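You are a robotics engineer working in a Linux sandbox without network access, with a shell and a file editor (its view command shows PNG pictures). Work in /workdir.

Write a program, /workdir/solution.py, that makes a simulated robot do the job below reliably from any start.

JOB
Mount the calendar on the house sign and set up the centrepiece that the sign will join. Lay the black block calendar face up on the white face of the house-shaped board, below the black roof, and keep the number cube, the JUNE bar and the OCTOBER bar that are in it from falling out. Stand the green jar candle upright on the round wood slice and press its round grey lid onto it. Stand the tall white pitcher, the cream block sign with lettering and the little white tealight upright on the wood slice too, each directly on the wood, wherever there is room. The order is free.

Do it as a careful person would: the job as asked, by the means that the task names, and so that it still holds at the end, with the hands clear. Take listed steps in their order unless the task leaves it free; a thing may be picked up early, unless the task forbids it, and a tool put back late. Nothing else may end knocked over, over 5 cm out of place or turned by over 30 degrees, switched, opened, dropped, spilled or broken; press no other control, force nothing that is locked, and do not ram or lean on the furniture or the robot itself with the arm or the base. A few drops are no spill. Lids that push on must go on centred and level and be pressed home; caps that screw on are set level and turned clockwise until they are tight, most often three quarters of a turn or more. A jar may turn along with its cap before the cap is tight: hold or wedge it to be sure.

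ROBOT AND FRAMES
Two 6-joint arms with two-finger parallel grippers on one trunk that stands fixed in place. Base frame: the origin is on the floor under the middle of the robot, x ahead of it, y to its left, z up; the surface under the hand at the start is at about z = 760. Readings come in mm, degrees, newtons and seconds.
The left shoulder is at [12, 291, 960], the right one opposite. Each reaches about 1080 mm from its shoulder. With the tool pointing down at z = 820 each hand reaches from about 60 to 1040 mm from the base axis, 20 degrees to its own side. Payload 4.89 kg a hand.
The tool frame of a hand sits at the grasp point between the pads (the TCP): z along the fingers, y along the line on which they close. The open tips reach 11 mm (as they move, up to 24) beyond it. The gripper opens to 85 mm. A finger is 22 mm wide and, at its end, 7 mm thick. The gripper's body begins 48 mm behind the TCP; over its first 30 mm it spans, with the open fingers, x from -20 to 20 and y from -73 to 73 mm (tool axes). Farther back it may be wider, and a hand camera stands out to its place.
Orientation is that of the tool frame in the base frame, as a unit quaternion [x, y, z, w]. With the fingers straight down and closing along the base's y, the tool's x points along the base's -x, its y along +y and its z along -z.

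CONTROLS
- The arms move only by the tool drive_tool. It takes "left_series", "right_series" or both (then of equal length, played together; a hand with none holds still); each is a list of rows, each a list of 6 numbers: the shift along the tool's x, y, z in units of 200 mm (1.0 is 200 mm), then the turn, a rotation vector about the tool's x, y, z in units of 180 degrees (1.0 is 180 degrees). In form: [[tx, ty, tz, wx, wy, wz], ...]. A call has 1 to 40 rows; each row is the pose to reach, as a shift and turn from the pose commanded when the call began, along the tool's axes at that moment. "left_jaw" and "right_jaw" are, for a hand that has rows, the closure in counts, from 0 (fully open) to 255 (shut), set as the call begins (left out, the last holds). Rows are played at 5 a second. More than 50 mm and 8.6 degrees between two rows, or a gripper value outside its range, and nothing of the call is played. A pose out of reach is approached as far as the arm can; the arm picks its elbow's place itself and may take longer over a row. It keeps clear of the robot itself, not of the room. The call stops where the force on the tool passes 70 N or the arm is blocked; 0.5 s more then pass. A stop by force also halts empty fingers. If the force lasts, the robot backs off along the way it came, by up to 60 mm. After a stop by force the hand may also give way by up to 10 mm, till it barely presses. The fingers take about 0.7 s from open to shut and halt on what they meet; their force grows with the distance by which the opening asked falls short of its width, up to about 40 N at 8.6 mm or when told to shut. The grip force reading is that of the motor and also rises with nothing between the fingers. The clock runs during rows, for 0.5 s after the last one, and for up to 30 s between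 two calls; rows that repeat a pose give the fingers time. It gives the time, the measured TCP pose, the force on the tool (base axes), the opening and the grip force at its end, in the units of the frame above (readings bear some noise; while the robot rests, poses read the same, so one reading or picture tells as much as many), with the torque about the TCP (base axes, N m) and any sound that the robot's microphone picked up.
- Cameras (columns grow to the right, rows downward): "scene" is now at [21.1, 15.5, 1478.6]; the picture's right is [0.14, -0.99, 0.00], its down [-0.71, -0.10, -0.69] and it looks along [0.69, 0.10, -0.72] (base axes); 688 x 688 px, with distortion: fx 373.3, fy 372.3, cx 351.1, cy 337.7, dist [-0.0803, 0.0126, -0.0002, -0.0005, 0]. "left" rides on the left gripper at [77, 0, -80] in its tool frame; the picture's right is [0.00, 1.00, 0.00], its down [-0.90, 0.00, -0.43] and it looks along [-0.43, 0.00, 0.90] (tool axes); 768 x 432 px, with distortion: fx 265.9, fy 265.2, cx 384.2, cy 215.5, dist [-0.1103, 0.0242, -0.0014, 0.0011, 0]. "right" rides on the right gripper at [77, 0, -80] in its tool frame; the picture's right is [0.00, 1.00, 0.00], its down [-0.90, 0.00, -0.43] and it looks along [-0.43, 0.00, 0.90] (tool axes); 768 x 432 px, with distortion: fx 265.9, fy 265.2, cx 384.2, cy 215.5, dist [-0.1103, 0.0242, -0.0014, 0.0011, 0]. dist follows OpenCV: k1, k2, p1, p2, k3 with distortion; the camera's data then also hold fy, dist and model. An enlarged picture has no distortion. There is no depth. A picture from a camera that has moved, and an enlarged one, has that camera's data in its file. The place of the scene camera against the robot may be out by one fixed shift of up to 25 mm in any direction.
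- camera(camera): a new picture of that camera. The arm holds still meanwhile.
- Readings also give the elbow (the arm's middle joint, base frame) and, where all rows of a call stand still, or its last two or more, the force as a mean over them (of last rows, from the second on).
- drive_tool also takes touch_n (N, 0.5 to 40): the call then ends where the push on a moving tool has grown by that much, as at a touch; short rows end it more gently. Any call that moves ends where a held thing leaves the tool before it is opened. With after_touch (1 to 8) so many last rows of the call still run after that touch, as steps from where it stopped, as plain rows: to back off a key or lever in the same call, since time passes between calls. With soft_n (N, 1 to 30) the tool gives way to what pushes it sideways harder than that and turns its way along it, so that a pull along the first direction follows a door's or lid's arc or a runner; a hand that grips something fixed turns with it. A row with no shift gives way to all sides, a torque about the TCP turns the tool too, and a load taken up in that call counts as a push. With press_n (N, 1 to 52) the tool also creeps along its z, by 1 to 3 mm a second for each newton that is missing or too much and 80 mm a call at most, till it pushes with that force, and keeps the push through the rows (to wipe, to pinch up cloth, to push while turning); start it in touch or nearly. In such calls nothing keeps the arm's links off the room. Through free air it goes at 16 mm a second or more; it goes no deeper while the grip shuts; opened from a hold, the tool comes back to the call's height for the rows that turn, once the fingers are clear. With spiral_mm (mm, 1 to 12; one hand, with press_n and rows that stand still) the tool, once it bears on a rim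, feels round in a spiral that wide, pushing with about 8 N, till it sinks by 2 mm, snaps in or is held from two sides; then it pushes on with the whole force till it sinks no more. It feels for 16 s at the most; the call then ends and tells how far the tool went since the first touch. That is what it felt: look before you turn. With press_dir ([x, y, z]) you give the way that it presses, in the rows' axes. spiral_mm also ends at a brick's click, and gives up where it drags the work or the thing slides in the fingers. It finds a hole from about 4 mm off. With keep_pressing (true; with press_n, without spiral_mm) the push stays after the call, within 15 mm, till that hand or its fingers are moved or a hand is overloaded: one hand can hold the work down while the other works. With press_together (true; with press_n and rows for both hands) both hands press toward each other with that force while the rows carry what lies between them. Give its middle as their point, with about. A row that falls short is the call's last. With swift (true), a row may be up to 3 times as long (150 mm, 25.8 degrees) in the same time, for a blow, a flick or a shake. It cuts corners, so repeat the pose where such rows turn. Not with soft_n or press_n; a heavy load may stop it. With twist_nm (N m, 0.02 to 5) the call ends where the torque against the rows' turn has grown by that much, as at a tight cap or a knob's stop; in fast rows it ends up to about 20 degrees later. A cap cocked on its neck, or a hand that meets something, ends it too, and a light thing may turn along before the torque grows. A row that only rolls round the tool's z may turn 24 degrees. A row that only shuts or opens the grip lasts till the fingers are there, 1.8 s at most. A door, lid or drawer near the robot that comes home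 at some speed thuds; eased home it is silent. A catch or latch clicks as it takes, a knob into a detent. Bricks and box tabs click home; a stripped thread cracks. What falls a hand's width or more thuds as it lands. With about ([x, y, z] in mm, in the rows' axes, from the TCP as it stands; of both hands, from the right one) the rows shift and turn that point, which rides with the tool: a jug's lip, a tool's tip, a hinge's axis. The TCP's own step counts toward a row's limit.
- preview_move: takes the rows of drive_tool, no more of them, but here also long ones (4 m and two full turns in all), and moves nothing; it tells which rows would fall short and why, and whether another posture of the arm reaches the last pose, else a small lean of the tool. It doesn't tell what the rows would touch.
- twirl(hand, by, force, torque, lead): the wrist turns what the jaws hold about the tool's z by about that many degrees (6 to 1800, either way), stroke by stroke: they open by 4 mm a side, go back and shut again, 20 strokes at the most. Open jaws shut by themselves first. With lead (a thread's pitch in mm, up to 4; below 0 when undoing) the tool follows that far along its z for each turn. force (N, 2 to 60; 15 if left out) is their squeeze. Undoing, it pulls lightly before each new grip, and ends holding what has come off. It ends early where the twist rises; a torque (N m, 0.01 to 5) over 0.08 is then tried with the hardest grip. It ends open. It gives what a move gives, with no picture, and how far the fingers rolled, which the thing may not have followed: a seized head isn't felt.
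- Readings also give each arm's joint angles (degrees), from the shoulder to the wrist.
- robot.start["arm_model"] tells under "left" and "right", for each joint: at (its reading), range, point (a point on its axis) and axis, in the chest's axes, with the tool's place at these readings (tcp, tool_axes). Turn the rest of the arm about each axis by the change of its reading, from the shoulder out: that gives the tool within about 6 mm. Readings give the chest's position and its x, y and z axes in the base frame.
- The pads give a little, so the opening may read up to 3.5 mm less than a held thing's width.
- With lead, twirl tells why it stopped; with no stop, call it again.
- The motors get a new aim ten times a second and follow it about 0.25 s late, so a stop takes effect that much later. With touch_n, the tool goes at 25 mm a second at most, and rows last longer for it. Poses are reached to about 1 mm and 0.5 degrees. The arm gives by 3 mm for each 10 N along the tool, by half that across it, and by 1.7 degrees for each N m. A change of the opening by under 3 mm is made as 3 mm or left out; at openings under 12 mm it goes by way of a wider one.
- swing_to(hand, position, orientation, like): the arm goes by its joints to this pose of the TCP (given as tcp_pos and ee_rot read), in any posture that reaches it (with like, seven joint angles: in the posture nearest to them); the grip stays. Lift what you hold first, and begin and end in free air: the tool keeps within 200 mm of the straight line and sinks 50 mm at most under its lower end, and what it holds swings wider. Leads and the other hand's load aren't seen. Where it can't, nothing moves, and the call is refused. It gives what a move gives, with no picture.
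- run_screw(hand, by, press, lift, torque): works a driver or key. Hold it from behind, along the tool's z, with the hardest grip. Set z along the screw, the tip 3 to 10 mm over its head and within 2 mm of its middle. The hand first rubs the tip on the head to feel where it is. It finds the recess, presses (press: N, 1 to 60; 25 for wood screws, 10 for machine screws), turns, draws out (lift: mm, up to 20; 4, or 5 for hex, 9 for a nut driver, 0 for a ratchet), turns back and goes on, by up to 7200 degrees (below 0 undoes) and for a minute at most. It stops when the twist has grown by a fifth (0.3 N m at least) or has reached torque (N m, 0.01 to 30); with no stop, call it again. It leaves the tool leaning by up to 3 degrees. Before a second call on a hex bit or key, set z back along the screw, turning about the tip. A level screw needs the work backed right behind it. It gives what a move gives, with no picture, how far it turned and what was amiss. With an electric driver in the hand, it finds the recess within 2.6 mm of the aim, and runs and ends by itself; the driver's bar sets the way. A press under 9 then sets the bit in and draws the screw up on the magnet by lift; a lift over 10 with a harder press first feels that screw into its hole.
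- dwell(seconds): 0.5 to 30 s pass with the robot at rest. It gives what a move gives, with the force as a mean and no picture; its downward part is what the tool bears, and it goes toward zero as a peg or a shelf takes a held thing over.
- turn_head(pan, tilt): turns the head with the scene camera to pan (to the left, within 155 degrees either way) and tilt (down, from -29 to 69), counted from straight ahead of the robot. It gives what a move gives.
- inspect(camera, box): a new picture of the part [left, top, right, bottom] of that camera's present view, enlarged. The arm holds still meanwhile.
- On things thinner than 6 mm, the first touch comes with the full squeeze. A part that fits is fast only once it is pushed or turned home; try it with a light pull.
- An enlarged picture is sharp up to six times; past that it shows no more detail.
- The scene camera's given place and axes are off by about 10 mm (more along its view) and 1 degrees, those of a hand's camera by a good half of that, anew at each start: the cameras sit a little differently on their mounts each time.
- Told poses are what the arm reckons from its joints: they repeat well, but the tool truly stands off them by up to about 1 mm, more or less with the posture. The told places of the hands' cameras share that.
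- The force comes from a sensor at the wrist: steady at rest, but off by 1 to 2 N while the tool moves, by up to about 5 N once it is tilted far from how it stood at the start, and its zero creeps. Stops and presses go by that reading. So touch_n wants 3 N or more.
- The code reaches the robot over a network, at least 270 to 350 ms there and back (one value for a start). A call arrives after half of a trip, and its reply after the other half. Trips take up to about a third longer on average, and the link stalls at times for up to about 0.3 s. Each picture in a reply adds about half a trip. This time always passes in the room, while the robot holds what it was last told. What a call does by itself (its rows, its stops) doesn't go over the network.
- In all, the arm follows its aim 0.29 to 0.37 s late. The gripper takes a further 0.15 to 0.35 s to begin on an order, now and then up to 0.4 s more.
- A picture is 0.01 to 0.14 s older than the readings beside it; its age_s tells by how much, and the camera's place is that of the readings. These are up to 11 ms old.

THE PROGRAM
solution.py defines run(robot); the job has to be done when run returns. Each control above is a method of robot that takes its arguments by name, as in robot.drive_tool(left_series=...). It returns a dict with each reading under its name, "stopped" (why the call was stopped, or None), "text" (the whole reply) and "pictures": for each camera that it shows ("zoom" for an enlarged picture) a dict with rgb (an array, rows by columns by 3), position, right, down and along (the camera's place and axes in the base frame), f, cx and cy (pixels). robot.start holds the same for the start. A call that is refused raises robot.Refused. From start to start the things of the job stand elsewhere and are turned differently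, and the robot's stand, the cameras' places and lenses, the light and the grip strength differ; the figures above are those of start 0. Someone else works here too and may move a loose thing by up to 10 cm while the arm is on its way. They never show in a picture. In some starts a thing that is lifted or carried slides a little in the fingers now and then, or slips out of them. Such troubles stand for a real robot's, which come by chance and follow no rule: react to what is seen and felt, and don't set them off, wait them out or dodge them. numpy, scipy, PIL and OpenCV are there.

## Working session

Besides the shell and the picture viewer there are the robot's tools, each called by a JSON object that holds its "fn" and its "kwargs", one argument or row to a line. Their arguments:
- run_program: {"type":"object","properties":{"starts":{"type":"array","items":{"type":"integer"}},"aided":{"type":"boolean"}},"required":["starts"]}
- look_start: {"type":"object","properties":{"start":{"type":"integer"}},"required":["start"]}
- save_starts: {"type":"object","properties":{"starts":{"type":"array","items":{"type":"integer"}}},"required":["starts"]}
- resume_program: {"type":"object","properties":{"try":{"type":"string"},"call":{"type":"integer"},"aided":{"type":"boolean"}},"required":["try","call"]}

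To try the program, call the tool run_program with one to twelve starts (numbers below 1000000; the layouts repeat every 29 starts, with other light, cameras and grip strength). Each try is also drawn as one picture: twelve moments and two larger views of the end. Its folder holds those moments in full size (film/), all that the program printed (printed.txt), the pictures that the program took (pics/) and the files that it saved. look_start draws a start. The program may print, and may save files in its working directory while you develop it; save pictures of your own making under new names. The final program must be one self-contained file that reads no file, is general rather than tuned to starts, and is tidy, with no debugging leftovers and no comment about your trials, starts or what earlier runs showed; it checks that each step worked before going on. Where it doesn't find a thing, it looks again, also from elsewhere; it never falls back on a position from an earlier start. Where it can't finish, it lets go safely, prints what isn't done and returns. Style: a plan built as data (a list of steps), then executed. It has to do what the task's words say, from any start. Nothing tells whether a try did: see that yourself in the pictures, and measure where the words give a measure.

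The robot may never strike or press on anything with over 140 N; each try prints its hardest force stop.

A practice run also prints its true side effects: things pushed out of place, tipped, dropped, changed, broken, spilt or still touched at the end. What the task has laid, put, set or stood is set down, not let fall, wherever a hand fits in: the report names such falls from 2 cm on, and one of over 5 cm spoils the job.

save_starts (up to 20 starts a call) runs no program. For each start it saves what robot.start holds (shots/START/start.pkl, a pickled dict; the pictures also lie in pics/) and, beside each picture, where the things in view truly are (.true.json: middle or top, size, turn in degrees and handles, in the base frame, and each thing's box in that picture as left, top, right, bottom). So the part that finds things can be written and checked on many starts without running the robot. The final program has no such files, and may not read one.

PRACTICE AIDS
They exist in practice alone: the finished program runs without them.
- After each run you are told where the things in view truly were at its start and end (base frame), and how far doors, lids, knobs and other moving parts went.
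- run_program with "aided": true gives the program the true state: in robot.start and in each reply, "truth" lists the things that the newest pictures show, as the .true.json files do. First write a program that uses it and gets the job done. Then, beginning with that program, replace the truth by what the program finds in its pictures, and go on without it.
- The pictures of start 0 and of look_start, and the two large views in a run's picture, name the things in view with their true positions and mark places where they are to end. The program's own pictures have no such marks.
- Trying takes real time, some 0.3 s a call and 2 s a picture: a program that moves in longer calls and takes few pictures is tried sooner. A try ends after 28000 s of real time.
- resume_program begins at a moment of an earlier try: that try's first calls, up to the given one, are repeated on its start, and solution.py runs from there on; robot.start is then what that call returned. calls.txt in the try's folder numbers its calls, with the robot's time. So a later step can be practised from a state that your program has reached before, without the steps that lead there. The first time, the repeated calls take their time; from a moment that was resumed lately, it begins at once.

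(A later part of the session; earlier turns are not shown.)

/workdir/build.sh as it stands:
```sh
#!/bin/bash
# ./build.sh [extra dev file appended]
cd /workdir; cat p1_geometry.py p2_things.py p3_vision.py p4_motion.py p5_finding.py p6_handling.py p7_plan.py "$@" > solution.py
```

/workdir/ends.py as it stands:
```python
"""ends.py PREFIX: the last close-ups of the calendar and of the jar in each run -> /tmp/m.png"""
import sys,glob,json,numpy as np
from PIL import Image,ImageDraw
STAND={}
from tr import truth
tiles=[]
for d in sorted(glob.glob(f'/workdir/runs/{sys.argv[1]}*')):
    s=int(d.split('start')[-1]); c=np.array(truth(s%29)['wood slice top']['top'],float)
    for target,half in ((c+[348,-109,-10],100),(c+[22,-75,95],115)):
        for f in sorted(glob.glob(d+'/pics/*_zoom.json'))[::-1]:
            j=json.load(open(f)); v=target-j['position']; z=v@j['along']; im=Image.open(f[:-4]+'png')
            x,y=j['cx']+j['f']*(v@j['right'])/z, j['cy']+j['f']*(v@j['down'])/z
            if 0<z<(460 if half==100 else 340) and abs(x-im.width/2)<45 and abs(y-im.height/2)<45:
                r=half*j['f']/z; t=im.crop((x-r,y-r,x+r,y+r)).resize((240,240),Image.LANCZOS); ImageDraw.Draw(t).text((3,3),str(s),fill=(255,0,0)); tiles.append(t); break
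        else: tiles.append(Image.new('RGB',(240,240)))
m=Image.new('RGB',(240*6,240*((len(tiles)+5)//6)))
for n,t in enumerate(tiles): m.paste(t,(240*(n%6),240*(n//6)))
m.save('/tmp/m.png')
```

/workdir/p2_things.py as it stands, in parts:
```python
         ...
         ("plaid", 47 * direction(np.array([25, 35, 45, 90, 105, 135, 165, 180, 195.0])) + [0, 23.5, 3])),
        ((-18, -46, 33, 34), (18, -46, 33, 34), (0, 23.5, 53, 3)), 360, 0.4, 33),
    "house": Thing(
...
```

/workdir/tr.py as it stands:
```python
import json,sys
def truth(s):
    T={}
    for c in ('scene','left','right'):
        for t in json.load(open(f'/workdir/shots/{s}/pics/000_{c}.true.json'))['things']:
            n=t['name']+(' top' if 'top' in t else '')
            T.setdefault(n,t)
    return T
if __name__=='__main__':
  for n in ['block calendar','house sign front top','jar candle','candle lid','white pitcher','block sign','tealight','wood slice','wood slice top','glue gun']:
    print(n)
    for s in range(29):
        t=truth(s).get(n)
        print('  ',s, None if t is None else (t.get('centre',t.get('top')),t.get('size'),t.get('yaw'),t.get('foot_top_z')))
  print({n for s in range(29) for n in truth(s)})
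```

```bash
cd /workdir && cp final_c.py solution.py; for r in runs/048_*; do echo == $r; grep -E "EMULATE|TRANSFER|locate cal|PRINT" $r/log.txt | sed -E "s/ +/ /g; s/near.*//; s/'//g" | cut -c1-150; done
```

```text
== runs/048_start500
[ 119.2 #47] locate calendar pic 21 0.72 [930.5 98.9 760. 217.5] 
[ 158.0 #63] locate calendar pic 28 0.78 [931.2 99.2 760. 216.4] 
[ 158.0 #63] TRANSFER calendar right [900.3 133.6 792.3 36.4 25. 0. ] -> [922. -82. 825.3 77.2 25. 0. ] w 51 z 33 33 33 33 33 33 33 
[ 185.2 #71] EMULATE calendar [ 944.3 41.9 793. -131.4]
[ 194.9 #75] PRINT lay the calendar on the house sign: the calendar has slipped
[ 199.3 #79] locate calendar pic 31 0.53 [941.6 41.5 760. 227.7] 
[ 199.3 #79] TRANSFER calendar right [905.1 69.8 792.1 47.7 20. 0. ] -> [922.5 -80.2 825.1 77.1 20. 0. ] w 51 z 33 33 33 33 33 
[ 221.0 #89] PRINT lay the calendar on the house sign: the calendar has slipped
[ 227.0 #93] locate calendar pic 34 0.48 [940.1 39.8 760. 229. ] 
[ 227.0 #93] TRANSFER calendar right [903.1 67.3 792.1 49. 20. 0. ] -> [922.8 -80.5 825.1 77.1 20. 0. ] w 51 z 33 33 33 33 33 
[ 245.8 #100] EMULATE calendar [ 953.5 -15.2 793. -119. ]
[ 255.6 #104] PRINT lay the calendar on the house sign: the calendar has slipped
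[ 260.2 #108] locate calendar pic 37 0.60 [954.3 -12.3 760. 242. ] 
[ 260.2 #108] TRANSFER calendar right [912. 6.1 792.1 62. 20. 0. ] -> [921.6 -80.1 825.1 77. 20. 0. ] w 51 z 33 33 33 
[ 278.0 #115] EMULATE calendar [ 962.7 -59.1 793. -108.6]
[ 288.1 #119] PRINT lay the calendar on the house sign: the calendar has slipped
[ 293.0 #123] locate calendar pic 40 0.71 [945.5 -54.4 765. 250.6] 
[ 293.0 #123] TRANSFER calendar right [901.5 -40.8 796.2 70.6 10. 0. ] -> [921.8 -78.6 824.2 77. 10. 0. ] w 51 z 33 33 
[ 326.2 #138] locate calendar pic 43 0.73 [966. -85.8 765. 255.8] 
[ 331.2 #142] locate calendar pic 45 0.78 [966. -85.7 765. 255.9] 
[ 336.8 #143] PRINT All done.
== runs/048_start503
[ 127.9 #53] locate calendar pic 24 0.81 [966.8 122.2 760. 275.2] 
[ 167.2 #69] locate calendar pic 31 0.89 [966.7 122.3 760. 275.4] 
[ 167.2 #69] TRANSFER calendar right [918.8 117.8 786.8 5.4 30. 0. ] -> [969. -77.9 819.8 -12.9 30. 0. ] w 76 z 33 33 33 33 33 33 33 
[ 195.6 #78] EMULATE calendar [980.8 63.7 793. -89.7]
[ 206.0 #82] PRINT lay the calendar on the house sign: the calendar has slipped
[ 219.3 #87] locate calendar pic 34 0.88 [981. 64.6 760. 269.7] 
[ 219.3 #87] TRANSFER calendar right [932.9 64.8 786.8 -0.3 30. 0. ] -> [968.7 -78.2 819.8 -12.9 30. 0. ] w 76 z 33 33 33 33 33 
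[ 248.3 #96] EMULATE calendar [996.1 -1.2 793. -95.7]
[ 259.1 #100] PRINT lay the calendar on the house sign: the calendar has slipped
[ 263.4 #104] locate calendar pic 37 0.80 [998.1 28. 760. 257.4] 
[ 263.4 #104] TRANSFER calendar right [951.7 31.4 791.8 77.4 40. 0. ] -> [969.3 -84.7 824.8 77. 40. 0. ] w 51 z 33 33 33 33 
[ 284.9 #112] EMULATE calendar [1008.7 -41.8 793. -102.8]
[ 295.1 #116] PRINT lay the calendar on the house sign: the calendar has slipped
[ 300.7 #120] locate calendar pic 40 0.74 [1006.4 -43.4 765. 256.6] 
[ 300.7 #120] TRANSFER calendar right [960.4 -37.9 797.3 76.6 30. 0. ] -> [969.6 -83.3 825.3 77.1 30. 0. ] w 51 z 33 33 
[ 335.0 #135] locate calendar pic 43 0.81 [1015.6 -88. 765. 257. ] 
[ 339.1 #139] locate calendar pic 45 0.79 [1015.5 -88.3 765. 257. ] 
[ 344.9 #140] PRINT All done.
== runs/048_start506
[ 103.5 #45] locate calendar pic 21 0.69 [919. 73.1 760. 103.6] 
[ 145.0 #61] locate calendar pic 28 0.73 [919. 72.7 760. 103.6] 
[ 145.0 #61] TRANSFER calendar left [962.3 83.2 786.1 13.6 20. 0. ] -> [703.4 31.5 821.1 15. 20. 0. ] w 76 z 33 33 35 35 35 35 35 35 35 
[ 168.8 #70] EMULATE calendar [848.1 34.5 795. 104. ]
[ 179.4 #74] PRINT lay the calendar on the house sign: the calendar has slipped
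[ 183.9 #78] locate calendar pic 31 0.33 [844.3 63.2 760. 108.2] 
[ 202.8 #85] locate calendar pic 35 0.07 [ 843.4 -703.3 760. 358.5] 
[ 212.8 #88] locate calendar pic 36 0.39 [841.1 61.3 760. 108.4] 
[ 217.9 #90] locate calendar pic 37 0.00 [754. 690. 765. 270.] 
[ 235.1 #97] locate calendar pic 41 0.05 [ 847.7 -739.5 760. 58.3] 
[ 244.6 #100] locate calendar pic 42 0.38 [841.4 61.5 760. 108.1] 
[ 254.3 #103] locate calendar pic 43 0.05 [ 946. -726.4 760. 269.2] 
[ 257.7 #105] locate calendar pic 44 0.00 [ 500. -600. 760. 0.] 
[ 260.9 #107] locate calendar pic 45 0.03 [ 490.6 -233.8 760. 240.5] 
[ 264.2 #109] locate calendar pic 46 0.04 [ 510.1 -257.9 760. 354.9] 
[ 272.8 #112] locate calendar pic 47 0.00 [500. 120. 760. 0.] 
[ 277.4 #114] locate calendar pic 48 0.05 [590.2 409.2 760. 119.7] 
[ 281.5 #116] locate calendar pic 49 0.00 [500. 600. 760. 0.] 
[ 288.2 #119] locate calendar pic 50 0.05 [ 833.6 -556.3 760. 32.6] 
[ 291.5 #121] locate calendar pic 51 0.03 [ 782.5 -413.5 760. 150.5] 
[ 294.7 #123] locate calendar pic 52 0.00 [ 730. -120. 760. 0.] 
[ 305.8 #126] locate calendar pic 53 0.09 [847.9 64.9 760. 113.8] 
[ 308.9 #128] locate calendar pic 54 0.00 [730. 360. 760. 0.] 
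[ 313.0 #130] locate calendar pic 55 0.00 [730. 600. 760. 0.] 
[ 323.2 #133] locate calendar pic 56 0.03 [ 947.2 -736.1 760. 260.4] 
[ 326.2 #135] locate calendar pic 57 0.12 [ 904.7 -375.8 760. 201.6] 
[ 329.2 #137] locate calendar pic 58 0.03 [1039.2 -103.9 760. 122.5] 
[ 339.6 #140] locate calendar pic 59 0.08 [884.5 73.3 760. 284.8] 
[ 343.9 #142] locate calendar pic 60 0.00 [960. 360. 760. 0.] 
[ 346.9 #144] locate calendar pic 61 0.17 [973.3 725.7 760. 0. ] 
[ 346.9 #144] PRINT lay the calendar on the house sign: the calendar is not to be seen
[ 356.0 #148] locate calendar pic 63 0.33 [843. 62.6 760. 108.2] 
[ 375.0 #155] locate calendar pic 67 0.07 [ 849.2 -741. 760. 59.3] 
[ 384.6 #158] locate calendar pic 68 0.14 [849.4 63.4 760. 114.2] 
[ 395.9 #161] locate calendar pic 69 0.05 [ 944.8 -725.7 760. 269.3] 
[ 413.9 #168] locate calendar pic 73 0.05 [ 847.9 -739.7 760. 59.1] 
[ 423.4 #171] locate calendar pic 74 0.14 [849. 63.3 760. 114. ] 
[ 433.4 #174] locate calendar pic 75 0.08 [ 844. -707.4 760. 353.1] 
[ 436.9 #176] locate calendar pic 76 0.00 [ 500. -600. 760. 0.] 
[ 440.1 #178] locate calendar pic 77 0.03 [ 483.5 -244.7 760. 264.9] 
[ 443.5 #180] locate calendar pic 78 0.02 [ 510.2 -258.8 760. 354.8] 
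[ 453.1 #183] locate calendar pic 79 0.00 [500. 120. 760. 0.] 
[ 457.6 #185] locate calendar pic 80 0.07 [619. 441.2 760. 150.2] 
[ 461.6 #187] locate calendar pic 81 0.00 [500. 600. 760. 0.] 
[ 468.4 #190] locate calendar pic 82 0.05 [ 832.9 -556. 760. 34. ] 
[ 471.4 #192] locate calendar pic 83 0.05 [ 781.1 -414.1 760. 151.4] 
[ 474.6 #194] locate calendar pic 84 0.00 [ 730. -120. 760. 0.] 
[ 485.8 #197] locate calendar pic 85 0.14 [842.7 68.9 760. 129.3] 
[ 488.9 #199] locate calendar pic 86 0.00 [730. 360. 760. 0.] 
[ 492.9 #201] locate calendar pic 87 0.00 [730. 600. 760. 0.] 
[ 502.4 #204] locate calendar pic 88 0.04 [ 946.3 -738.2 760. 258.8] 
[ 505.5 #206] locate calendar pic 89 0.09 [ 901.3 -368.5 760. 201.3] 
[ 508.5 #208] locate calendar pic 90 0.03 [1039.7 -104.6 760. 122.9] 
[ 518.6 #211] locate calendar pic 91 0.07 [882.1 78.4 760. 271. ] 
[ 522.1 #213] locate calendar pic 92 0.00 [960. 360. 760. 0.] 
[ 525.3 #215] locate calendar pic 93 0.15 [971.5 726.1 760. 0.1] 
[ 525.3 #215] PRINT lay the calendar on the house sign: the calendar is not to be seen
[ 530.1 #216] PRINT Not done: lay the calendar on the house sign
== runs/048_start508
[ 99.0 #45] locate calendar pic 21 0.69 [894.8 150.3 760. 92.9] 
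[ 137.5 #61] locate calendar pic 28 0.74 [895.1 150.1 760. 93.1] 
[ 137.5 #61] TRANSFER calendar left [940.9 154.4 791.2 -86.9 10. 0. ] -> [618.9 115.8 826.2 -15. 10. 0. ] w 51 z 33 33 35 35 35 35 35 35 35 35 
[ 160.5 #69] EMULATE calendar [ 807.5 123.2 795. -246.4]
[ 170.3 #73] PRINT lay the calendar on the house sign: the calendar has slipped
[ 189.9 #79] locate calendar pic 31 0.91 [807.9 124.3 760. 113.6] 
[ 189.9 #79] TRANSFER calendar left [ 850.8 143. 784.9 -156.4 10. 0. ] -> [870.3 -26.8 817.9 -12.8 10. 0. ] w 76 z 35 35 33 33 33 33 33 33 33 33 33 33
[ 214.5 #88] EMULATE calendar [ 880.7 34.6 793. -190.6]
[ 224.9 #92] PRINT lay the calendar on the house sign: the calendar has slipped
[ 246.5 #99] locate calendar pic 34 0.49 [863.3 36.9 760. 171.9] 
[ 246.5 #99] TRANSFER calendar left [869.9 83.2 784.9 -98.1 10. 0. ] -> [870.3 -26.6 817.9 -12.8 10. 0. ] w 76 z 33 33 33 33 33 33 33 33 
[ 266.1 #106] EMULATE calendar [ 934.3 -16.1 793. -137.7]
[ 276.6 #110] PRINT lay the calendar on the house sign: the calendar has slipped
[ 289.1 #115] locate calendar pic 37 0.70 [937.2 -8.4 765. 227.5] 
[ 289.1 #115] TRANSFER calendar right [902. 21.3 796.2 47.5 10. 0. ] -> [872.7 -27.6 824.2 76.8 10. 0. ] w 51 z 33 33 33 
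[ 324.1 #132] locate calendar pic 40 0.67 [917.3 -36.8 765. 255.8] 
[ 328.3 #136] locate calendar pic 42 0.74 [917.4 -36.6 765. 255.8] 
[ 334.1 #137] PRINT All done.
== runs/048_start509
[ 115.8 #47] locate calendar pic 21 0.76 [839.3 86. 760. 83.8] 
[ 156.0 #63] locate calendar pic 28 0.77 [839.3 85.9 760. 83.8] 
[ 156.0 #63] TRANSFER calendar left [885.1 80.9 789.6 -96.2 0. 0. ] -> [632.9 60.2 824.6 -30. 0. 0. ] w 51 z 33 35 35 35 35 35 35 35 
[ 178.4 #71] EMULATE calendar [ 771.3 65.8 795. -258.1]
[ 188.9 #75] PRINT lay the calendar on the house sign: the calendar has slipped
[ 209.1 #81] locate calendar pic 31 0.40 [782.8 66.8 760. 102.2] 
[ 228.2 #88] locate calendar pic 35 0.08 [ 776.5 -690.6 760. 18.8] 
[ 237.3 #91] locate calendar pic 36 0.40 [784.5 66.1 760. 103.6] 
[ 237.3 #91] TRANSFER calendar left [ 829.9 77. 784.9 -166.4 10. 0. ] -> [873.2 -77.5 817.9 -12.6 10. 0. ] w 76 z 35 35 35 35 33 33 33 33 33 33 33 33 
[ 262.7 #100] EMULATE calendar [ 866. -21.3 793. -194.9]
[ 273.9 #104] PRINT lay the calendar on the house sign: the calendar has slipped
[ 288.3 #110] locate calendar pic 39 0.40 [841.9 -16.9 760. 173.9] 
[ 307.6 #117] locate calendar pic 43 0.35 [842.5 -15.5 760. 168.6] 
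[ 314.3 #119] locate calendar pic 44 0.10 [ 775.8 -690.9 760. 21.2] 
[ 318.6 #121] locate calendar pic 45 0.06 [ 770.5 -560.6 760. 1.5] 
[ 337.5 #128] locate calendar pic 49 0.46 [842.4 -12.7 760. 168.3] 
[ 337.5 #128] TRANSFER calendar left [ 851.9 33. 784.9 -101.7 10. 0. ] -> [873.3 -77.3 817.9 -12.8 10. 0. ] w 76 z 33 33 33 33 33 33 33 33 33 
[ 365.9 #137] EMULATE calendar [ 897.7 -69.6 793. -136.1]
[ 376.6 #141] PRINT lay the calendar on the house sign: the calendar has slipped
[ 388.7 #146] locate calendar pic 52 0.75 [912.1 -50.5 765. 230. ] 
[ 388.7 #146] TRANSFER calendar right [875.6 -22.3 796.2 50. 10. 0. ] -> [873.1 -79.2 824.2 77.1 10. 0. ] w 51 z 33 33 33 
[ 423.4 #161] locate calendar pic 55 0.75 [918.4 -87.1 765. 256.5] 
[ 428.1 #165] locate calendar pic 57 0.77 [918.3 -87.2 765. 256.5] 
[ 434.8 #166] PRINT All done.
== runs/048_start511
[ 119.4 #47] locate calendar pic 21 0.62 [943.4 51.6 760. 34.6] 
[ 121.9 #49] locate calendar pic 22 0.52 [943.4 51.8 760. 33.9] 
[ 152.4 #64] locate calendar pic 29 0.65 [943.4 53. 760. 34.9] 
[ 152.4 #64] TRANSFER calendar right [966. 12.8 792.3 34.9 25. 0. ] -> [629.5 -72.9 827.3 30. 25. 0. ] w 51 z 33 33 33 33 35 35 35 35 35 35 35 
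[ 173.2 #71] EMULATE calendar [837.5 51.2 793. 33.4]
[ 183.5 #75] PRINT lay the calendar on the house sign: the calendar has slipped
[ 195.9 #80] locate calendar pic 32 0.79 [837.2 49.9 760. 31.5] 
[ 195.9 #80] TRANSFER calendar right [859.7 9.8 791.2 31.5 10. 0. ] -> [631.7 -71.5 826.2 30. 10. 0. ] w 51 z 33 35 35 35 35 35 35 35 
[ 228.4 #89] EMULATE calendar [744.4 16.9 795. 30.9]
[ 240.1 #93] EMULATE calendar [661.9 -12.4 807. 30.3]
[ 265.4 #104] locate calendar pic 35 0.74 [615.4 -27.6 785. 30.2] 
[ 265.4 #104] TRANSFER calendar right [638.5 -67.3 814.6 30.2 0. 0. ] -> [ 874.4 -126.9 822.6 -102.7 0. 0. ] w 51 z 35 35 35 35 35 35 35 35 33 33 33 3
[ 307.9 #118] locate calendar pic 38 0.69 [ 919.6 -136.7 765. 256.9] 
[ 312.5 #122] locate calendar pic 40 0.67 [ 919.6 -136.9 765. 257.1] 
[ 318.3 #123] PRINT All done.
```

```bash
cd /workdir && sed -i 's/(0, 23.5, 53, 3)), 360, 0.4, 33),/(0, 23.5, 53, 3)), 360, 0.35, 33),/' p2_things.py && python ends.py 048
```

```text
(no output)
```

View /tmp/m.png

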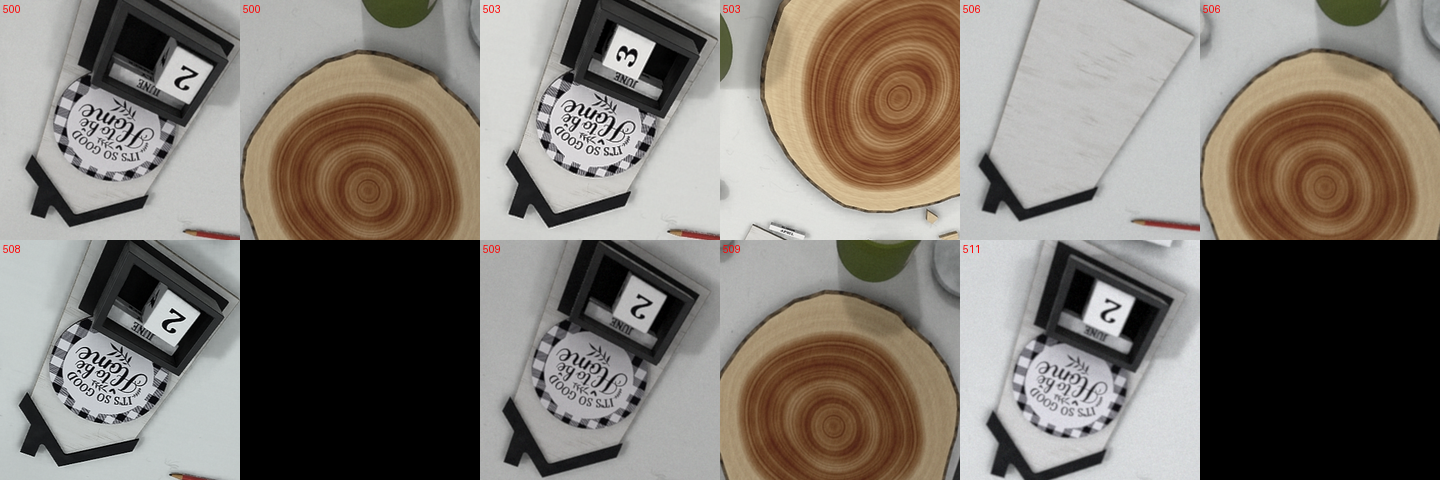

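```bash
cd /workdir && ./build.sh && cp solution.py final_d.py && diff final_c.py final_d.py; python -c "import solution"
```

```text
222c222
<         ((-18, -46, 33, 34), (18, -46, 33, 34), (0, 23.5, 53, 3)), 360, 0.4, 20),
---
>         ((-18, -46, 33, 34), (18, -46, 33, 34), (0, 23.5, 53, 3)), 360, 0.35, 33),
```

{"fn": "run_program", "kwargs": {
  "starts": [512,513,514,515,516,517,518,519,520,521,522,523]
}}

```text
start 512: the program ran to its end; ended at 638 s after 264 calls; force stops 0; side effects: none; picture: runs/049_start512/film.png
truly, at the start (base frame, mm): block calendar middle [921.0, 77.0, 777.0], turned 79.0 degrees; house sign front top [965.0, -137.0, 765.0], turned -102.0 degrees; jar candle middle [650.0, -290.0, 804.0], turned -90.0 degrees; wood slice top [620.0, -30.0, 785.0], turned -90.0 degrees; white pitcher middle [581.0, 382.0, 890.0], turned 75.0 degrees; block sign middle [487.0, -390.0, 797.0], turned -16.0 degrees; tealight middle [826.0, -193.0, 768.0], turned 102.0 degrees; wood slice middle [623.0, -30.0, 772.0], turned -90.0 degrees; candle lid middle [510.0, -290.0, 767.0], turned -90.0 degrees; wood offcut middle [769.0, 92.0, 764.0], turned -105.0 degrees; wood offcut middle [795.0, 143.0, 764.0], turned -50.0 degrees; blank plaque middle [785.0, 280.0, 766.0], turned -86.0 degrees; glue gun cord middle [785.0, -609.0, 768.0]; glue gun trigger middle [866.0, -428.0, 776.0], turned to -0.0 degrees (shut 0.0, open 17.0)
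truly, at the end (base frame, mm): block calendar middle [965.0, -139.0, 782.0], turned -103.0 degrees; house sign front top [965.0, -137.0, 765.0], turned -102.0 degrees; jar candle middle [644.0, -106.0, 829.0], turned -90.0 degrees; wood slice top [620.0, -30.0, 785.0], turned -90.0 degrees; white pitcher middle [623.0, 47.0, 915.0], turned 62.0 degrees; block sign middle [532.0, -22.0, 822.0], turned 90.0 degrees; tealight middle [723.0, -41.0, 793.0], turned 57.0 degrees
truly, parts that move: glue gun trigger turns from 0 (shut) to 17 (open) degrees: -0 at the start, -0 to -0 on the way, -0 at the end; loaded glue stick slides from 0 (shut) to 126 (open) mm: 0 at the start, 0 to 0 on the way, 0 at the end; feed carriage slides from 0 (shut) to 5 (open) mm: -0 at the start, -0 to -0 on the way, -0 at the end
All done.

start 513: the program ran to its end; ended at 596 s after 255 calls; force stops 0; side effects: none; picture: runs/049_start513/film.png
truly, at the start (base frame, mm): block calendar middle [922.0, 42.0, 777.0], turned 104.0 degrees; house sign front top [915.0, -137.0, 765.0], turned -102.0 degrees; jar candle middle [600.0, -290.0, 804.0], turned -90.0 degrees; wood slice top [570.0, -30.0, 785.0], turned -90.0 degrees; white pitcher middle [476.0, 339.0, 890.0], turned -71.0 degrees; block sign middle [577.0, -504.0, 797.0], turned 53.0 degrees; tealight middle [745.0, -267.0, 768.0], turned 59.0 degrees; candle lid middle [460.0, -290.0, 767.0], turned -90.0 degrees; glue gun cord middle [735.0, -609.0, 768.0]; glue gun trigger middle [815.0, -428.0, 776.0], turned to -0.0 degrees (shut 0.0, open 17.0); glue gun middle [813.0, -439.0, 776.0], turned -67.0 degrees
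truly, at the end (base frame, mm): block calendar middle [916.0, -139.0, 782.0], turned -103.0 degrees; house sign front top [915.0, -137.0, 765.0], turned -102.0 degrees; jar candle middle [591.0, -107.0, 829.0], turned -90.0 degrees; wood slice top [567.0, -31.0, 785.0], turned -90.0 degrees; white pitcher middle [607.0, 47.0, 915.0], turned -75.0 degrees; block sign middle [480.0, -21.0, 822.0], turned 90.0 degrees; tealight middle [669.0, -42.0, 793.0], turned 103.0 degrees
truly, parts that move: glue gun trigger turns from 0 (shut) to 17 (open) degrees: -0 at the start, -0 to -0 on the way, -0 at the end; loaded glue stick slides from 0 (shut) to 126 (open) mm: 0 at the start, 0 to 0 on the way, 0 at the end; feed carriage slides from 0 (shut) to 5 (open) mm: -0 at the start, -0 to -0 on the way, -0 at the end; outlet switch turns from -9 (shut) to 9 (open) degrees: 9 at the start, 9 to 9 on the way, 9 at the end
stand the jar candle on the wood slice: the fingers closed to 0 mm, not on the jar
All done.

start 514: the program ran to its end; ended at 607 s after 243 calls; force stops 0; side effects: none; picture: runs/049_start514/film.png
truly, at the start (base frame, mm): block calendar middle [896.0, 62.0, 777.0], turned 146.0 degrees; house sign front top [915.0, -137.0, 765.0], turned -102.0 degrees; jar candle middle [600.0, -290.0, 804.0], turned -90.0 degrees; wood slice top [570.0, -30.0, 785.0], turned -90.0 degrees; white pitcher middle [557.0, 481.0, 890.0], turned 110.0 degrees; block sign middle [572.0, -492.0, 797.0], turned -16.0 degrees; tealight middle [775.0, -211.0, 768.0], turned 20.0 degrees; candle lid middle [460.0, -290.0, 767.0], turned -90.0 degrees; wood slice middle [573.0, -30.0, 772.0], turned -90.0 degrees; wood offcut middle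 [719.0, 92.0, 764.0], turned -105.0 degrees; wood offcut middle [745.0, 143.0, 764.0], turned -50.0 degrees; blank plaque middle [735.0, 280.0, 766.0], turned -86.0 degrees
truly, at the end (base frame, mm): block calendar middle [916.0, -136.0, 782.0], turned -102.0 degrees; house sign front top [915.0, -137.0, 765.0], turned -102.0 degrees; jar candle middle [592.0, -105.0, 829.0], turned -89.0 degrees; wood slice top [570.0, -30.0, 785.0], turned -90.0 degrees; white pitcher middle [573.0, 46.0, 915.0], turned 61.0 degrees; block sign middle [482.0, -20.0, 822.0], turned 90.0 degrees; tealight middle [672.0, -41.0, 793.0], turned 65.0 degrees
truly, parts that move: loaded glue stick slides from 0 (shut) to 126 (open) mm: 0 at the start, 0 to 0 on the way, 0 at the end; glue gun trigger turns from 0 (shut) to 17 (open) degrees: -0 at the start, -0 to -0 on the way, -0 at the end; feed carriage slides from 0 (shut) to 5 (open) mm: -0 at the start, -0 to -0 on the way, -0 at the end; outlet switch turns from -9 (shut) to 9 (open) degrees: 9 at the start, 9 to 9 on the way, 9 at the end
All done.

start 515: the program ran to its end; ended at 606 s after 241 calls; force stops 0; side effects: none; picture: runs/049_start515/film.png
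truly, at the start (base frame, mm): block calendar middle [1016.0, 129.0, 777.0], turned -173.0 degrees; house sign front top [965.0, -87.0, 765.0], turned -102.0 degrees; jar candle middle [650.0, -240.0, 804.0], turned -90.0 degrees; wood slice top [620.0, 20.0, 785.0], turned -90.0 degrees; white pitcher middle [512.0, 540.0, 890.0], turned -4.0 degrees; block sign middle [651.0, -529.0, 797.0], turned 49.0 degrees; tealight middle [834.0, -221.0, 768.0], turned -26.0 degrees; wood slice middle [623.0, 20.0, 772.0], turned -90.0 degrees; wood offcut middle [769.0, 141.0, 764.0], turned -105.0 degrees; wood offcut middle [795.0, 193.0, 764.0], turned -50.0 degrees; glue gun cord middle [785.0, -559.0, 768.0]; blank plaque middle [785.0, 330.0, 766.0], turned -86.0 degrees; glue gun trigger middle [865.0, -378.0, 776.0], turned to -0.0 degrees (shut 0.0, open 17.0); glue gun middle [863.0, -389.0, 776.0], turned -67.0 degrees; candle lid middle [510.0, -240.0, 767.0], turned -90.0 degrees; loaded glue stick middle [884.0, -262.0, 776.0], slid to 0.0 (shut 0.0, open 126.0)
truly, at the end (base frame, mm): block calendar middle [969.0, -90.0, 782.0], turned -102.0 degrees; house sign front top [965.0, -87.0, 765.0], turned -102.0 degrees; jar candle middle [643.0, -55.0, 829.0], turned -90.0 degrees; wood slice top [620.0, 20.0, 785.0], turned -90.0 degrees; white pitcher middle [653.0, 109.0, 915.0], turned -44.0 degrees; block sign middle [535.0, 27.0, 822.0], turned 90.0 degrees; tealight middle [723.0, 9.0, 793.0], turned -26.0 degrees
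truly, parts that move: glue gun trigger turns from 0 (shut) to 17 (open) degrees: -0 at the start, -0 to -0 on the way, -0 at the end; loaded glue stick slides from 0 (shut) to 126 (open) mm: 0 at the start, 0 to 0 on the way, 0 at the end; feed carriage slides from 0 (shut) to 5 (open) mm: -0 at the start, -0 to -0 on the way, -0 at the end; outlet switch turns from -9 (shut) to 9 (open) degrees: 9 at the start, 9 to 9 on the way, 9 at the end
All done.

start 516: the program ran to its end; ended at 663 s after 266 calls; force stops 0; side effects: none; picture: runs/049_start516/film.png
truly, at the start (base frame, mm): block calendar middle [984.0, 142.0, 777.0], turned -9.0 degrees; house sign front top [965.0, -37.0, 765.0], turned -102.0 degrees; jar candle middle [650.0, -190.0, 804.0], turned -90.0 degrees; wood slice top [620.0, 70.0, 785.0], turned -90.0 degrees; white pitcher middle [608.0, 549.0, 890.0], turned 104.0 degrees; block sign middle [668.0, -287.0, 797.0], turned -167.0 degrees; tealight middle [838.0, -92.0, 768.0], turned 108.0 degrees; wood slice middle [623.0, 70.0, 772.0], turned -90.0 degrees; candle lid middle [510.0, -190.0, 767.0], turned -90.0 degrees; wood offcut middle [769.0, 191.0, 764.0], turned -105.0 degrees; wood offcut middle [795.0, 243.0, 764.0], turned -50.0 degrees; blank plaque middle [785.0, 380.0, 766.0], turned -86.0 degrees
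truly, at the end (base frame, mm): block calendar middle [970.0, -36.0, 782.0], turned -102.0 degrees; house sign front top [965.0, -37.0, 765.0], turned -102.0 degrees; jar candle middle [642.0, -2.0, 829.0], turned -89.0 degrees; wood slice top [620.0, 70.0, 785.0], turned -90.0 degrees; white pitcher middle [627.0, 153.0, 915.0], turned 64.0 degrees; block sign middle [533.0, 80.0, 822.0], turned 90.0 degrees; tealight middle [723.0, 59.0, 793.0], turned 109.0 degrees
truly, parts that move: loaded glue stick slides from 0 (shut) to 126 (open) mm: 0 at the start, 0 to 0 on the way, 0 at the end; glue gun trigger turns from 0 (shut) to 17 (open) degrees: -0 at the start, -0 to -0 on the way, -0 at the end; feed carriage slides from 0 (shut) to 5 (open) mm: -0 at the start, -0 to -0 on the way, -0 at the end
lay the calendar on the house sign: the calendar has slipped
All done.

start 517: the program ran to its end; ended at 515 s after 212 calls; force stops 0; side effects: none; picture: runs/049_start517/film.png
truly, at the start (base frame, mm): block calendar middle [925.0, 71.0, 777.0], turned -95.0 degrees; house sign front top [965.0, -87.0, 765.0], turned -102.0 degrees; jar candle middle [656.0, -243.0, 804.0], turned -72.0 degrees; wood slice top [620.0, 20.0, 785.0], turned -90.0 degrees; white pitcher middle [525.0, 396.0, 890.0], turned 91.0 degrees; block sign middle [603.0, -426.0, 797.0], turned -133.0 degrees; tealight middle [830.0, -56.0, 768.0], turned 84.0 degrees; wood slice middle [623.0, 20.0, 772.0], turned -90.0 degrees; candle lid middle [510.0, -240.0, 767.0], turned -90.0 degrees; wood offcut middle [769.0, 142.0, 764.0], turned -105.0 degrees
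truly, at the end (base frame, mm): block calendar middle [968.0, -90.0, 782.0], turned -102.0 degrees; house sign front top [965.0, -87.0, 765.0], turned -102.0 degrees; jar candle middle [642.0, -57.0, 829.0], turned -72.0 degrees; wood slice top [620.0, 20.0, 785.0], turned -90.0 degrees; white pitcher middle [624.0, 96.0, 915.0], turned 62.0 degrees; block sign middle [533.0, 27.0, 822.0], turned 90.0 degrees; tealight middle [724.0, 8.0, 793.0], turned 83.0 degrees
truly, parts that move: loaded glue stick slides from 0 (shut) to 126 (open) mm: 0 at the start, 0 to 0 on the way, 0 at the end; glue gun trigger turns from 0 (shut) to 17 (open) degrees: -0 at the start, -0 to -0 on the way, -0 at the end; feed carriage slides from 0 (shut) to 5 (open) mm: -0 at the start, -0 to -0 on the way, -0 at the end; outlet switch turns from -9 (shut) to 9 (open) degrees: 9 at the start, 9 to 9 on the way, 9 at the end
All done.

start 518: the program ran to its end; ended at 568 s after 235 calls; force stops 0; side effects: none; picture: runs/049_start518/film.png
truly, at the start (base frame, mm): block calendar middle [936.0, 98.0, 777.0], turned -2.0 degrees; house sign front top [965.0, -87.0, 765.0], turned -102.0 degrees; jar candle middle [579.0, -461.0, 804.0], turned 112.0 degrees; wood slice top [620.0, 20.0, 785.0], turned -90.0 degrees; white pitcher middle [500.0, 468.0, 890.0], turned -91.0 degrees; block sign middle [684.0, -294.0, 797.0], turned 117.0 degrees; tealight middle [834.0, -161.0, 768.0], turned -71.0 degrees; wood slice middle [623.0, 20.0, 772.0], turned -90.0 degrees; wood offcut middle [769.0, 141.0, 764.0], turned -105.0 degrees; wood offcut middle [795.0, 193.0, 764.0], turned -50.0 degrees; glue gun trigger middle [865.0, -378.0, 776.0],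 turned to -0.0 degrees (shut 0.0, open 17.0); candle lid middle [510.0, -240.0, 767.0], turned -90.0 degrees; glue gun cord middle [785.0, -559.0, 768.0]; glue gun middle [863.0, -389.0, 776.0], turned -67.0 degrees; loaded glue stick middle [884.0, -262.0, 776.0], slid to 0.0 (shut 0.0, open 126.0); blank plaque middle [785.0, 330.0, 766.0], turned -86.0 degrees
truly, at the end (base frame, mm): block calendar middle [969.0, -89.0, 782.0], turned -101.0 degrees; house sign front top [965.0, -87.0, 765.0], turned -102.0 degrees; jar candle middle [642.0, -56.0, 829.0], turned 143.0 degrees; wood slice top [620.0, 20.0, 785.0], turned -90.0 degrees; white pitcher middle [662.0, 98.0, 915.0], turned -89.0 degrees; block sign middle [531.0, 29.0, 822.0], turned 90.0 degrees; tealight middle [722.0, 9.0, 793.0], turned -115.0 degrees
truly, parts that move: glue gun trigger turns from 0 (shut) to 17 (open) degrees: -0 at the start, -0 to -0 on the way, -0 at the end; loaded glue stick slides from 0 (shut) to 126 (open) mm: 0 at the start, 0 to 0 on the way, 0 at the end; feed carriage slides from 0 (shut) to 5 (open) mm: -0 at the start, -0 to -0 on the way, -0 at the end; outlet switch turns from -9 (shut) to 9 (open) degrees: 9 at the start, 9 to 9 on the way, 9 at the end
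All done.

start 519: the program ran to its end; ended at 572 s after 240 calls; force stops 0; side effects: none; picture: runs/049_start519/film.png
truly, at the start (base frame, mm): block calendar middle [959.0, 82.0, 777.0], turned -93.0 degrees; house sign front top [965.0, -87.0, 765.0], turned -102.0 degrees; jar candle middle [632.0, -283.0, 804.0], turned 179.0 degrees; wood slice top [620.0, 20.0, 785.0], turned -90.0 degrees; white pitcher middle [534.0, 434.0, 890.0], turned 179.0 degrees; block sign middle [490.0, -439.0, 797.0], turned 94.0 degrees; tealight middle [737.0, -200.0, 768.0], turned -162.0 degrees; wood slice middle [623.0, 20.0, 772.0], turned -90.0 degrees; candle lid middle [510.0, -240.0, 767.0], turned -90.0 degrees; glue gun trigger middle [865.0, -378.0, 776.0], turned to -0.0 degrees (shut 0.0, open 17.0); glue gun cord middle [785.0, -559.0, 768.0]; glue gun middle [863.0, -389.0, 776.0], turned -67.0 degrees; wood offcut middle [769.0, 141.0, 764.0], turned -105.0 degrees; loaded glue stick middle [884.0, -262.0, 776.0], slid to 0.0 (shut 0.0, open 126.0); wood offcut middle [795.0, 193.0, 764.0], turned -50.0 degrees; blank plaque middle [785.0, 330.0, 766.0], turned -86.0 degrees
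truly, at the end (base frame, mm): block calendar middle [970.0, -88.0, 782.0], turned -102.0 degrees; house sign front top [965.0, -87.0, 765.0], turned -102.0 degrees; jar candle middle [641.0, -56.0, 829.0], turned -180.0 degrees; wood slice top [620.0, 20.0, 785.0], turned -90.0 degrees; white pitcher middle [627.0, 104.0, 915.0], turned 60.0 degrees; block sign middle [532.0, 28.0, 822.0], turned 90.0 degrees; tealight middle [721.0, 8.0, 793.0], turned 151.0 degrees
truly, parts that move: glue gun trigger turns from 0 (shut) to 17 (open) degrees: -0 at the start, -0 to -0 on the way, -0 at the end; loaded glue stick slides from 0 (shut) to 126 (open) mm: 0 at the start, 0 to 0 on the way, 0 at the end; feed carriage slides from 0 (shut) to 5 (open) mm: -0 at the start, -0 to -0 on the way, -0 at the end; outlet switch turns from -9 (shut) to 9 (open) degrees: 9 at the start, 9 to 9 on the way, 9 at the end
All done.

start 520: the program ran to its end; ended at 568 s after 233 calls; force stops 0; side effects: none; picture: runs/049_start520/film.png
truly, at the start (base frame, mm): block calendar middle [913.0, 184.0, 777.0], turned 179.0 degrees; house sign front top [915.0, -37.0, 765.0], turned -102.0 degrees; jar candle middle [600.0, -190.0, 804.0], turned -90.0 degrees; wood slice top [570.0, 70.0, 785.0], turned -90.0 degrees; white pitcher middle [548.0, 458.0, 890.0], turned 164.0 degrees; block sign middle [502.0, -459.0, 797.0], turned -45.0 degrees; tealight middle [736.0, -157.0, 768.0], turned 118.0 degrees; candle lid middle [460.0, -190.0, 767.0], turned -90.0 degrees; wood slice middle [573.0, 70.0, 772.0], turned -90.0 degrees; wood offcut middle [719.0, 191.0, 764.0], turned -105.0 degrees; loaded glue stick middle [834.0, -212.0, 776.0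], slid to 0.0 (shut 0.0, open 126.0); glue gun trigger middle [816.0, -328.0, 776.0], turned to -0.0 degrees (shut 0.0, open 17.0); glue gun middle [813.0, -339.0, 776.0], turned -67.0 degrees; wood offcut middle [745.0, 243.0, 764.0], turned -50.0 degrees; blank plaque middle [735.0, 380.0, 766.0], turned -86.0 degrees
truly, at the end (base frame, mm): block calendar middle [919.0, -40.0, 782.0], turned -102.0 degrees; house sign front top [915.0, -37.0, 765.0], turned -102.0 degrees; jar candle middle [594.0, -6.0, 829.0], turned -90.0 degrees; wood slice top [570.0, 70.0, 785.0], turned -90.0 degrees; white pitcher middle [578.0, 156.0, 915.0], turned 61.0 degrees; block sign middle [482.0, 79.0, 822.0], turned -90.0 degrees; tealight middle [672.0, 57.0, 793.0], turned 118.0 degrees
truly, parts that move: loaded glue stick slides from 0 (shut) to 126 (open) mm: 0 at the start, 0 to 0 on the way, 0 at the end; glue gun trigger turns from 0 (shut) to 17 (open) degrees: -0 at the start, -0 to -0 on the way, -0 at the end; feed carriage slides from 0 (shut) to 5 (open) mm: -0 at the start, -0 to -0 on the way, -0 at the end; outlet switch turns from -9 (shut) to 9 (open) degrees: 9 at the start, 9 to 9 on the way, 9 at the end
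All done.

start 521: the program ran to its end; ended at 533 s after 221 calls; force stops 0; side effects: none; picture: runs/049_start521/film.png
truly, at the start (base frame, mm): block calendar middle [941.0, 71.0, 777.0], turned -90.0 degrees; house sign front top [965.0, -87.0, 765.0], turned -102.0 degrees; jar candle middle [667.0, -224.0, 804.0], turned -178.0 degrees; wood slice top [620.0, 20.0, 785.0], turned -90.0 degrees; white pitcher middle [566.0, 503.0, 890.0], turned -13.0 degrees; block sign middle [586.0, -473.0, 797.0], turned -92.0 degrees; tealight middle [826.0, -111.0, 768.0], turned 167.0 degrees; candle lid middle [510.0, -240.0, 767.0], turned -90.0 degrees; wood slice middle [623.0, 20.0, 772.0], turned -90.0 degrees; wood offcut middle [769.0, 142.0, 764.0], turned -105.0 degrees; wood offcut middle [795.0, 193.0, 764.0], turned -50.0 degrees; glue gun trigger middle [866.0, -378.0, 776.0], turned to -0.0 degrees (shut 0.0, open 17.0); glue gun cord middle [785.0, -559.0, 768.0]; glue gun middle [863.0, -389.0, 776.0], turned -67.0 degrees; blank plaque middle [785.0, 330.0, 766.0], turned -86.0 degrees; loaded glue stick middle [884.0, -261.0, 776.0], slid to 0.0 (shut 0.0, open 126.0)
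truly, at the end (base frame, mm): block calendar middle [969.0, -87.0, 782.0], turned -101.0 degrees; house sign front top [965.0, -87.0, 765.0], turned -102.0 degrees; jar candle middle [644.0, -54.0, 829.0], turned -180.0 degrees; wood slice top [620.0, 20.0, 785.0], turned -90.0 degrees; white pitcher middle [655.0, 110.0, 915.0], turned -45.0 degrees; block sign middle [533.0, 29.0, 822.0], turned -90.0 degrees; tealight middle [723.0, 10.0, 793.0], turned 166.0 degrees
truly, parts that move: glue gun trigger turns from 0 (shut) to 17 (open) degrees: -0 at the start, -0 to -0 on the way, -0 at the end; loaded glue stick slides from 0 (shut) to 126 (open) mm: 0 at the start, 0 to 0 on the way, 0 at the end; feed carriage slides from 0 (shut) to 5 (open) mm: -0 at the start, -0 to -0 on the way, -0 at the end; outlet switch turns from -9 (shut) to 9 (open) degrees: 9 at the start, 9 to 9 on the way, 9 at the end
All done.

start 522: the program ran to its end; ended at 582 s after 238 calls; force stops 0; side effects: none; picture: runs/049_start522/film.png
truly, at the start (base frame, mm): block calendar middle [954.0, 70.0, 777.0], turned -145.0 degrees; house sign front top [965.0, -137.0, 765.0], turned -102.0 degrees; jar candle middle [650.0, -290.0, 804.0], turned -90.0 degrees; wood slice top [620.0, -30.0, 785.0], turned -90.0 degrees; white pitcher middle [559.0, 436.0, 890.0], turned -20.0 degrees; block sign middle [634.0, -417.0, 797.0], turned 149.0 degrees; tealight middle [739.0, -255.0, 768.0], turned 114.0 degrees; candle lid middle [510.0, -290.0, 767.0], turned -90.0 degrees; wood slice middle [623.0, -30.0, 772.0], turned -90.0 degrees; wood offcut middle [769.0, 92.0, 764.0], turned -105.0 degrees; wood offcut middle [795.0, 143.0, 764.0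], turned -50.0 degrees; blank plaque middle [785.0, 280.0, 766.0], turned -86.0 degrees
truly, at the end (base frame, mm): block calendar middle [968.0, -140.0, 782.0], turned -102.0 degrees; house sign front top [965.0, -137.0, 765.0], turned -102.0 degrees; jar candle middle [642.0, -106.0, 829.0], turned -89.0 degrees; wood slice top [620.0, -30.0, 785.0], turned -90.0 degrees; white pitcher middle [659.0, 55.0, 915.0], turned -44.0 degrees; block sign middle [533.0, -23.0, 822.0], turned 90.0 degrees; tealight middle [722.0, -41.0, 793.0], turned 98.0 degrees
truly, parts that move: loaded glue stick slides from 0 (shut) to 126 (open) mm: 0 at the start, 0 to 0 on the way, 0 at the end; glue gun trigger turns from 0 (shut) to 17 (open) degrees: -0 at the start, -0 to -0 on the way, -0 at the end; feed carriage slides from 0 (shut) to 5 (open) mm: -0 at the start, -0 to -0 on the way, -0 at the end; outlet switch turns from -9 (shut) to 9 (open) degrees: 9 at the start, 9 to 9 on the way, 9 at the end
stand the pitcher on the wood slice: the pitcher has slipped
All done.

start 523: the program ran to its end; ended at 625 s after 248 calls; force stops 0; side effects: none; picture: runs/049_start523/film.png
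truly, at the start (base frame, mm): block calendar middle [998.0, 103.0, 777.0], turned -137.0 degrees; house sign front top [1015.0, -87.0, 765.0], turned -102.0 degrees; jar candle middle [700.0, -240.0, 804.0], turned -90.0 degrees; wood slice top [670.0, 20.0, 785.0], turned -90.0 degrees; white pitcher middle [659.0, 449.0, 890.0], turned 97.0 degrees; block sign middle [655.0, -452.0, 797.0], turned -158.0 degrees; tealight middle [828.0, -191.0, 768.0], turned 118.0 degrees; candle lid middle [560.0, -240.0, 767.0], turned -90.0 degrees; wood slice middle [673.0, 20.0, 772.0], turned -90.0 degrees
truly, at the end (base frame, mm): block calendar middle [1019.0, -88.0, 782.0], turned -102.0 degrees; house sign front top [1015.0, -87.0, 765.0], turned -102.0 degrees; jar candle middle [692.0, -56.0, 829.0], turned -91.0 degrees; wood slice top [670.0, 20.0, 785.0], turned -90.0 degrees; white pitcher middle [674.0, 97.0, 915.0], turned 63.0 degrees; block sign middle [584.0, 28.0, 822.0], turned 90.0 degrees; tealight middle [772.0, 8.0, 793.0], turned 163.0 degrees
truly, parts that move: loaded glue stick slides from 0 (shut) to 126 (open) mm: 0 at the start, 0 to 0 on the way, 0 at the end; glue gun trigger turns from 0 (shut) to 17 (open) degrees: -0 at the start, -0 to -0 on the way, -0 at the end; feed carriage slides from 0 (shut) to 5 (open) mm: -0 at the start, -0 to -0 on the way, -0 at the end; outlet switch turns from -9 (shut) to 9 (open) degrees: 9 at the start, 9 to 9 on the way, 9 at the end
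All done.
```

```bash
cd /workdir; python ends.py 049
```

```text
(no output)
```

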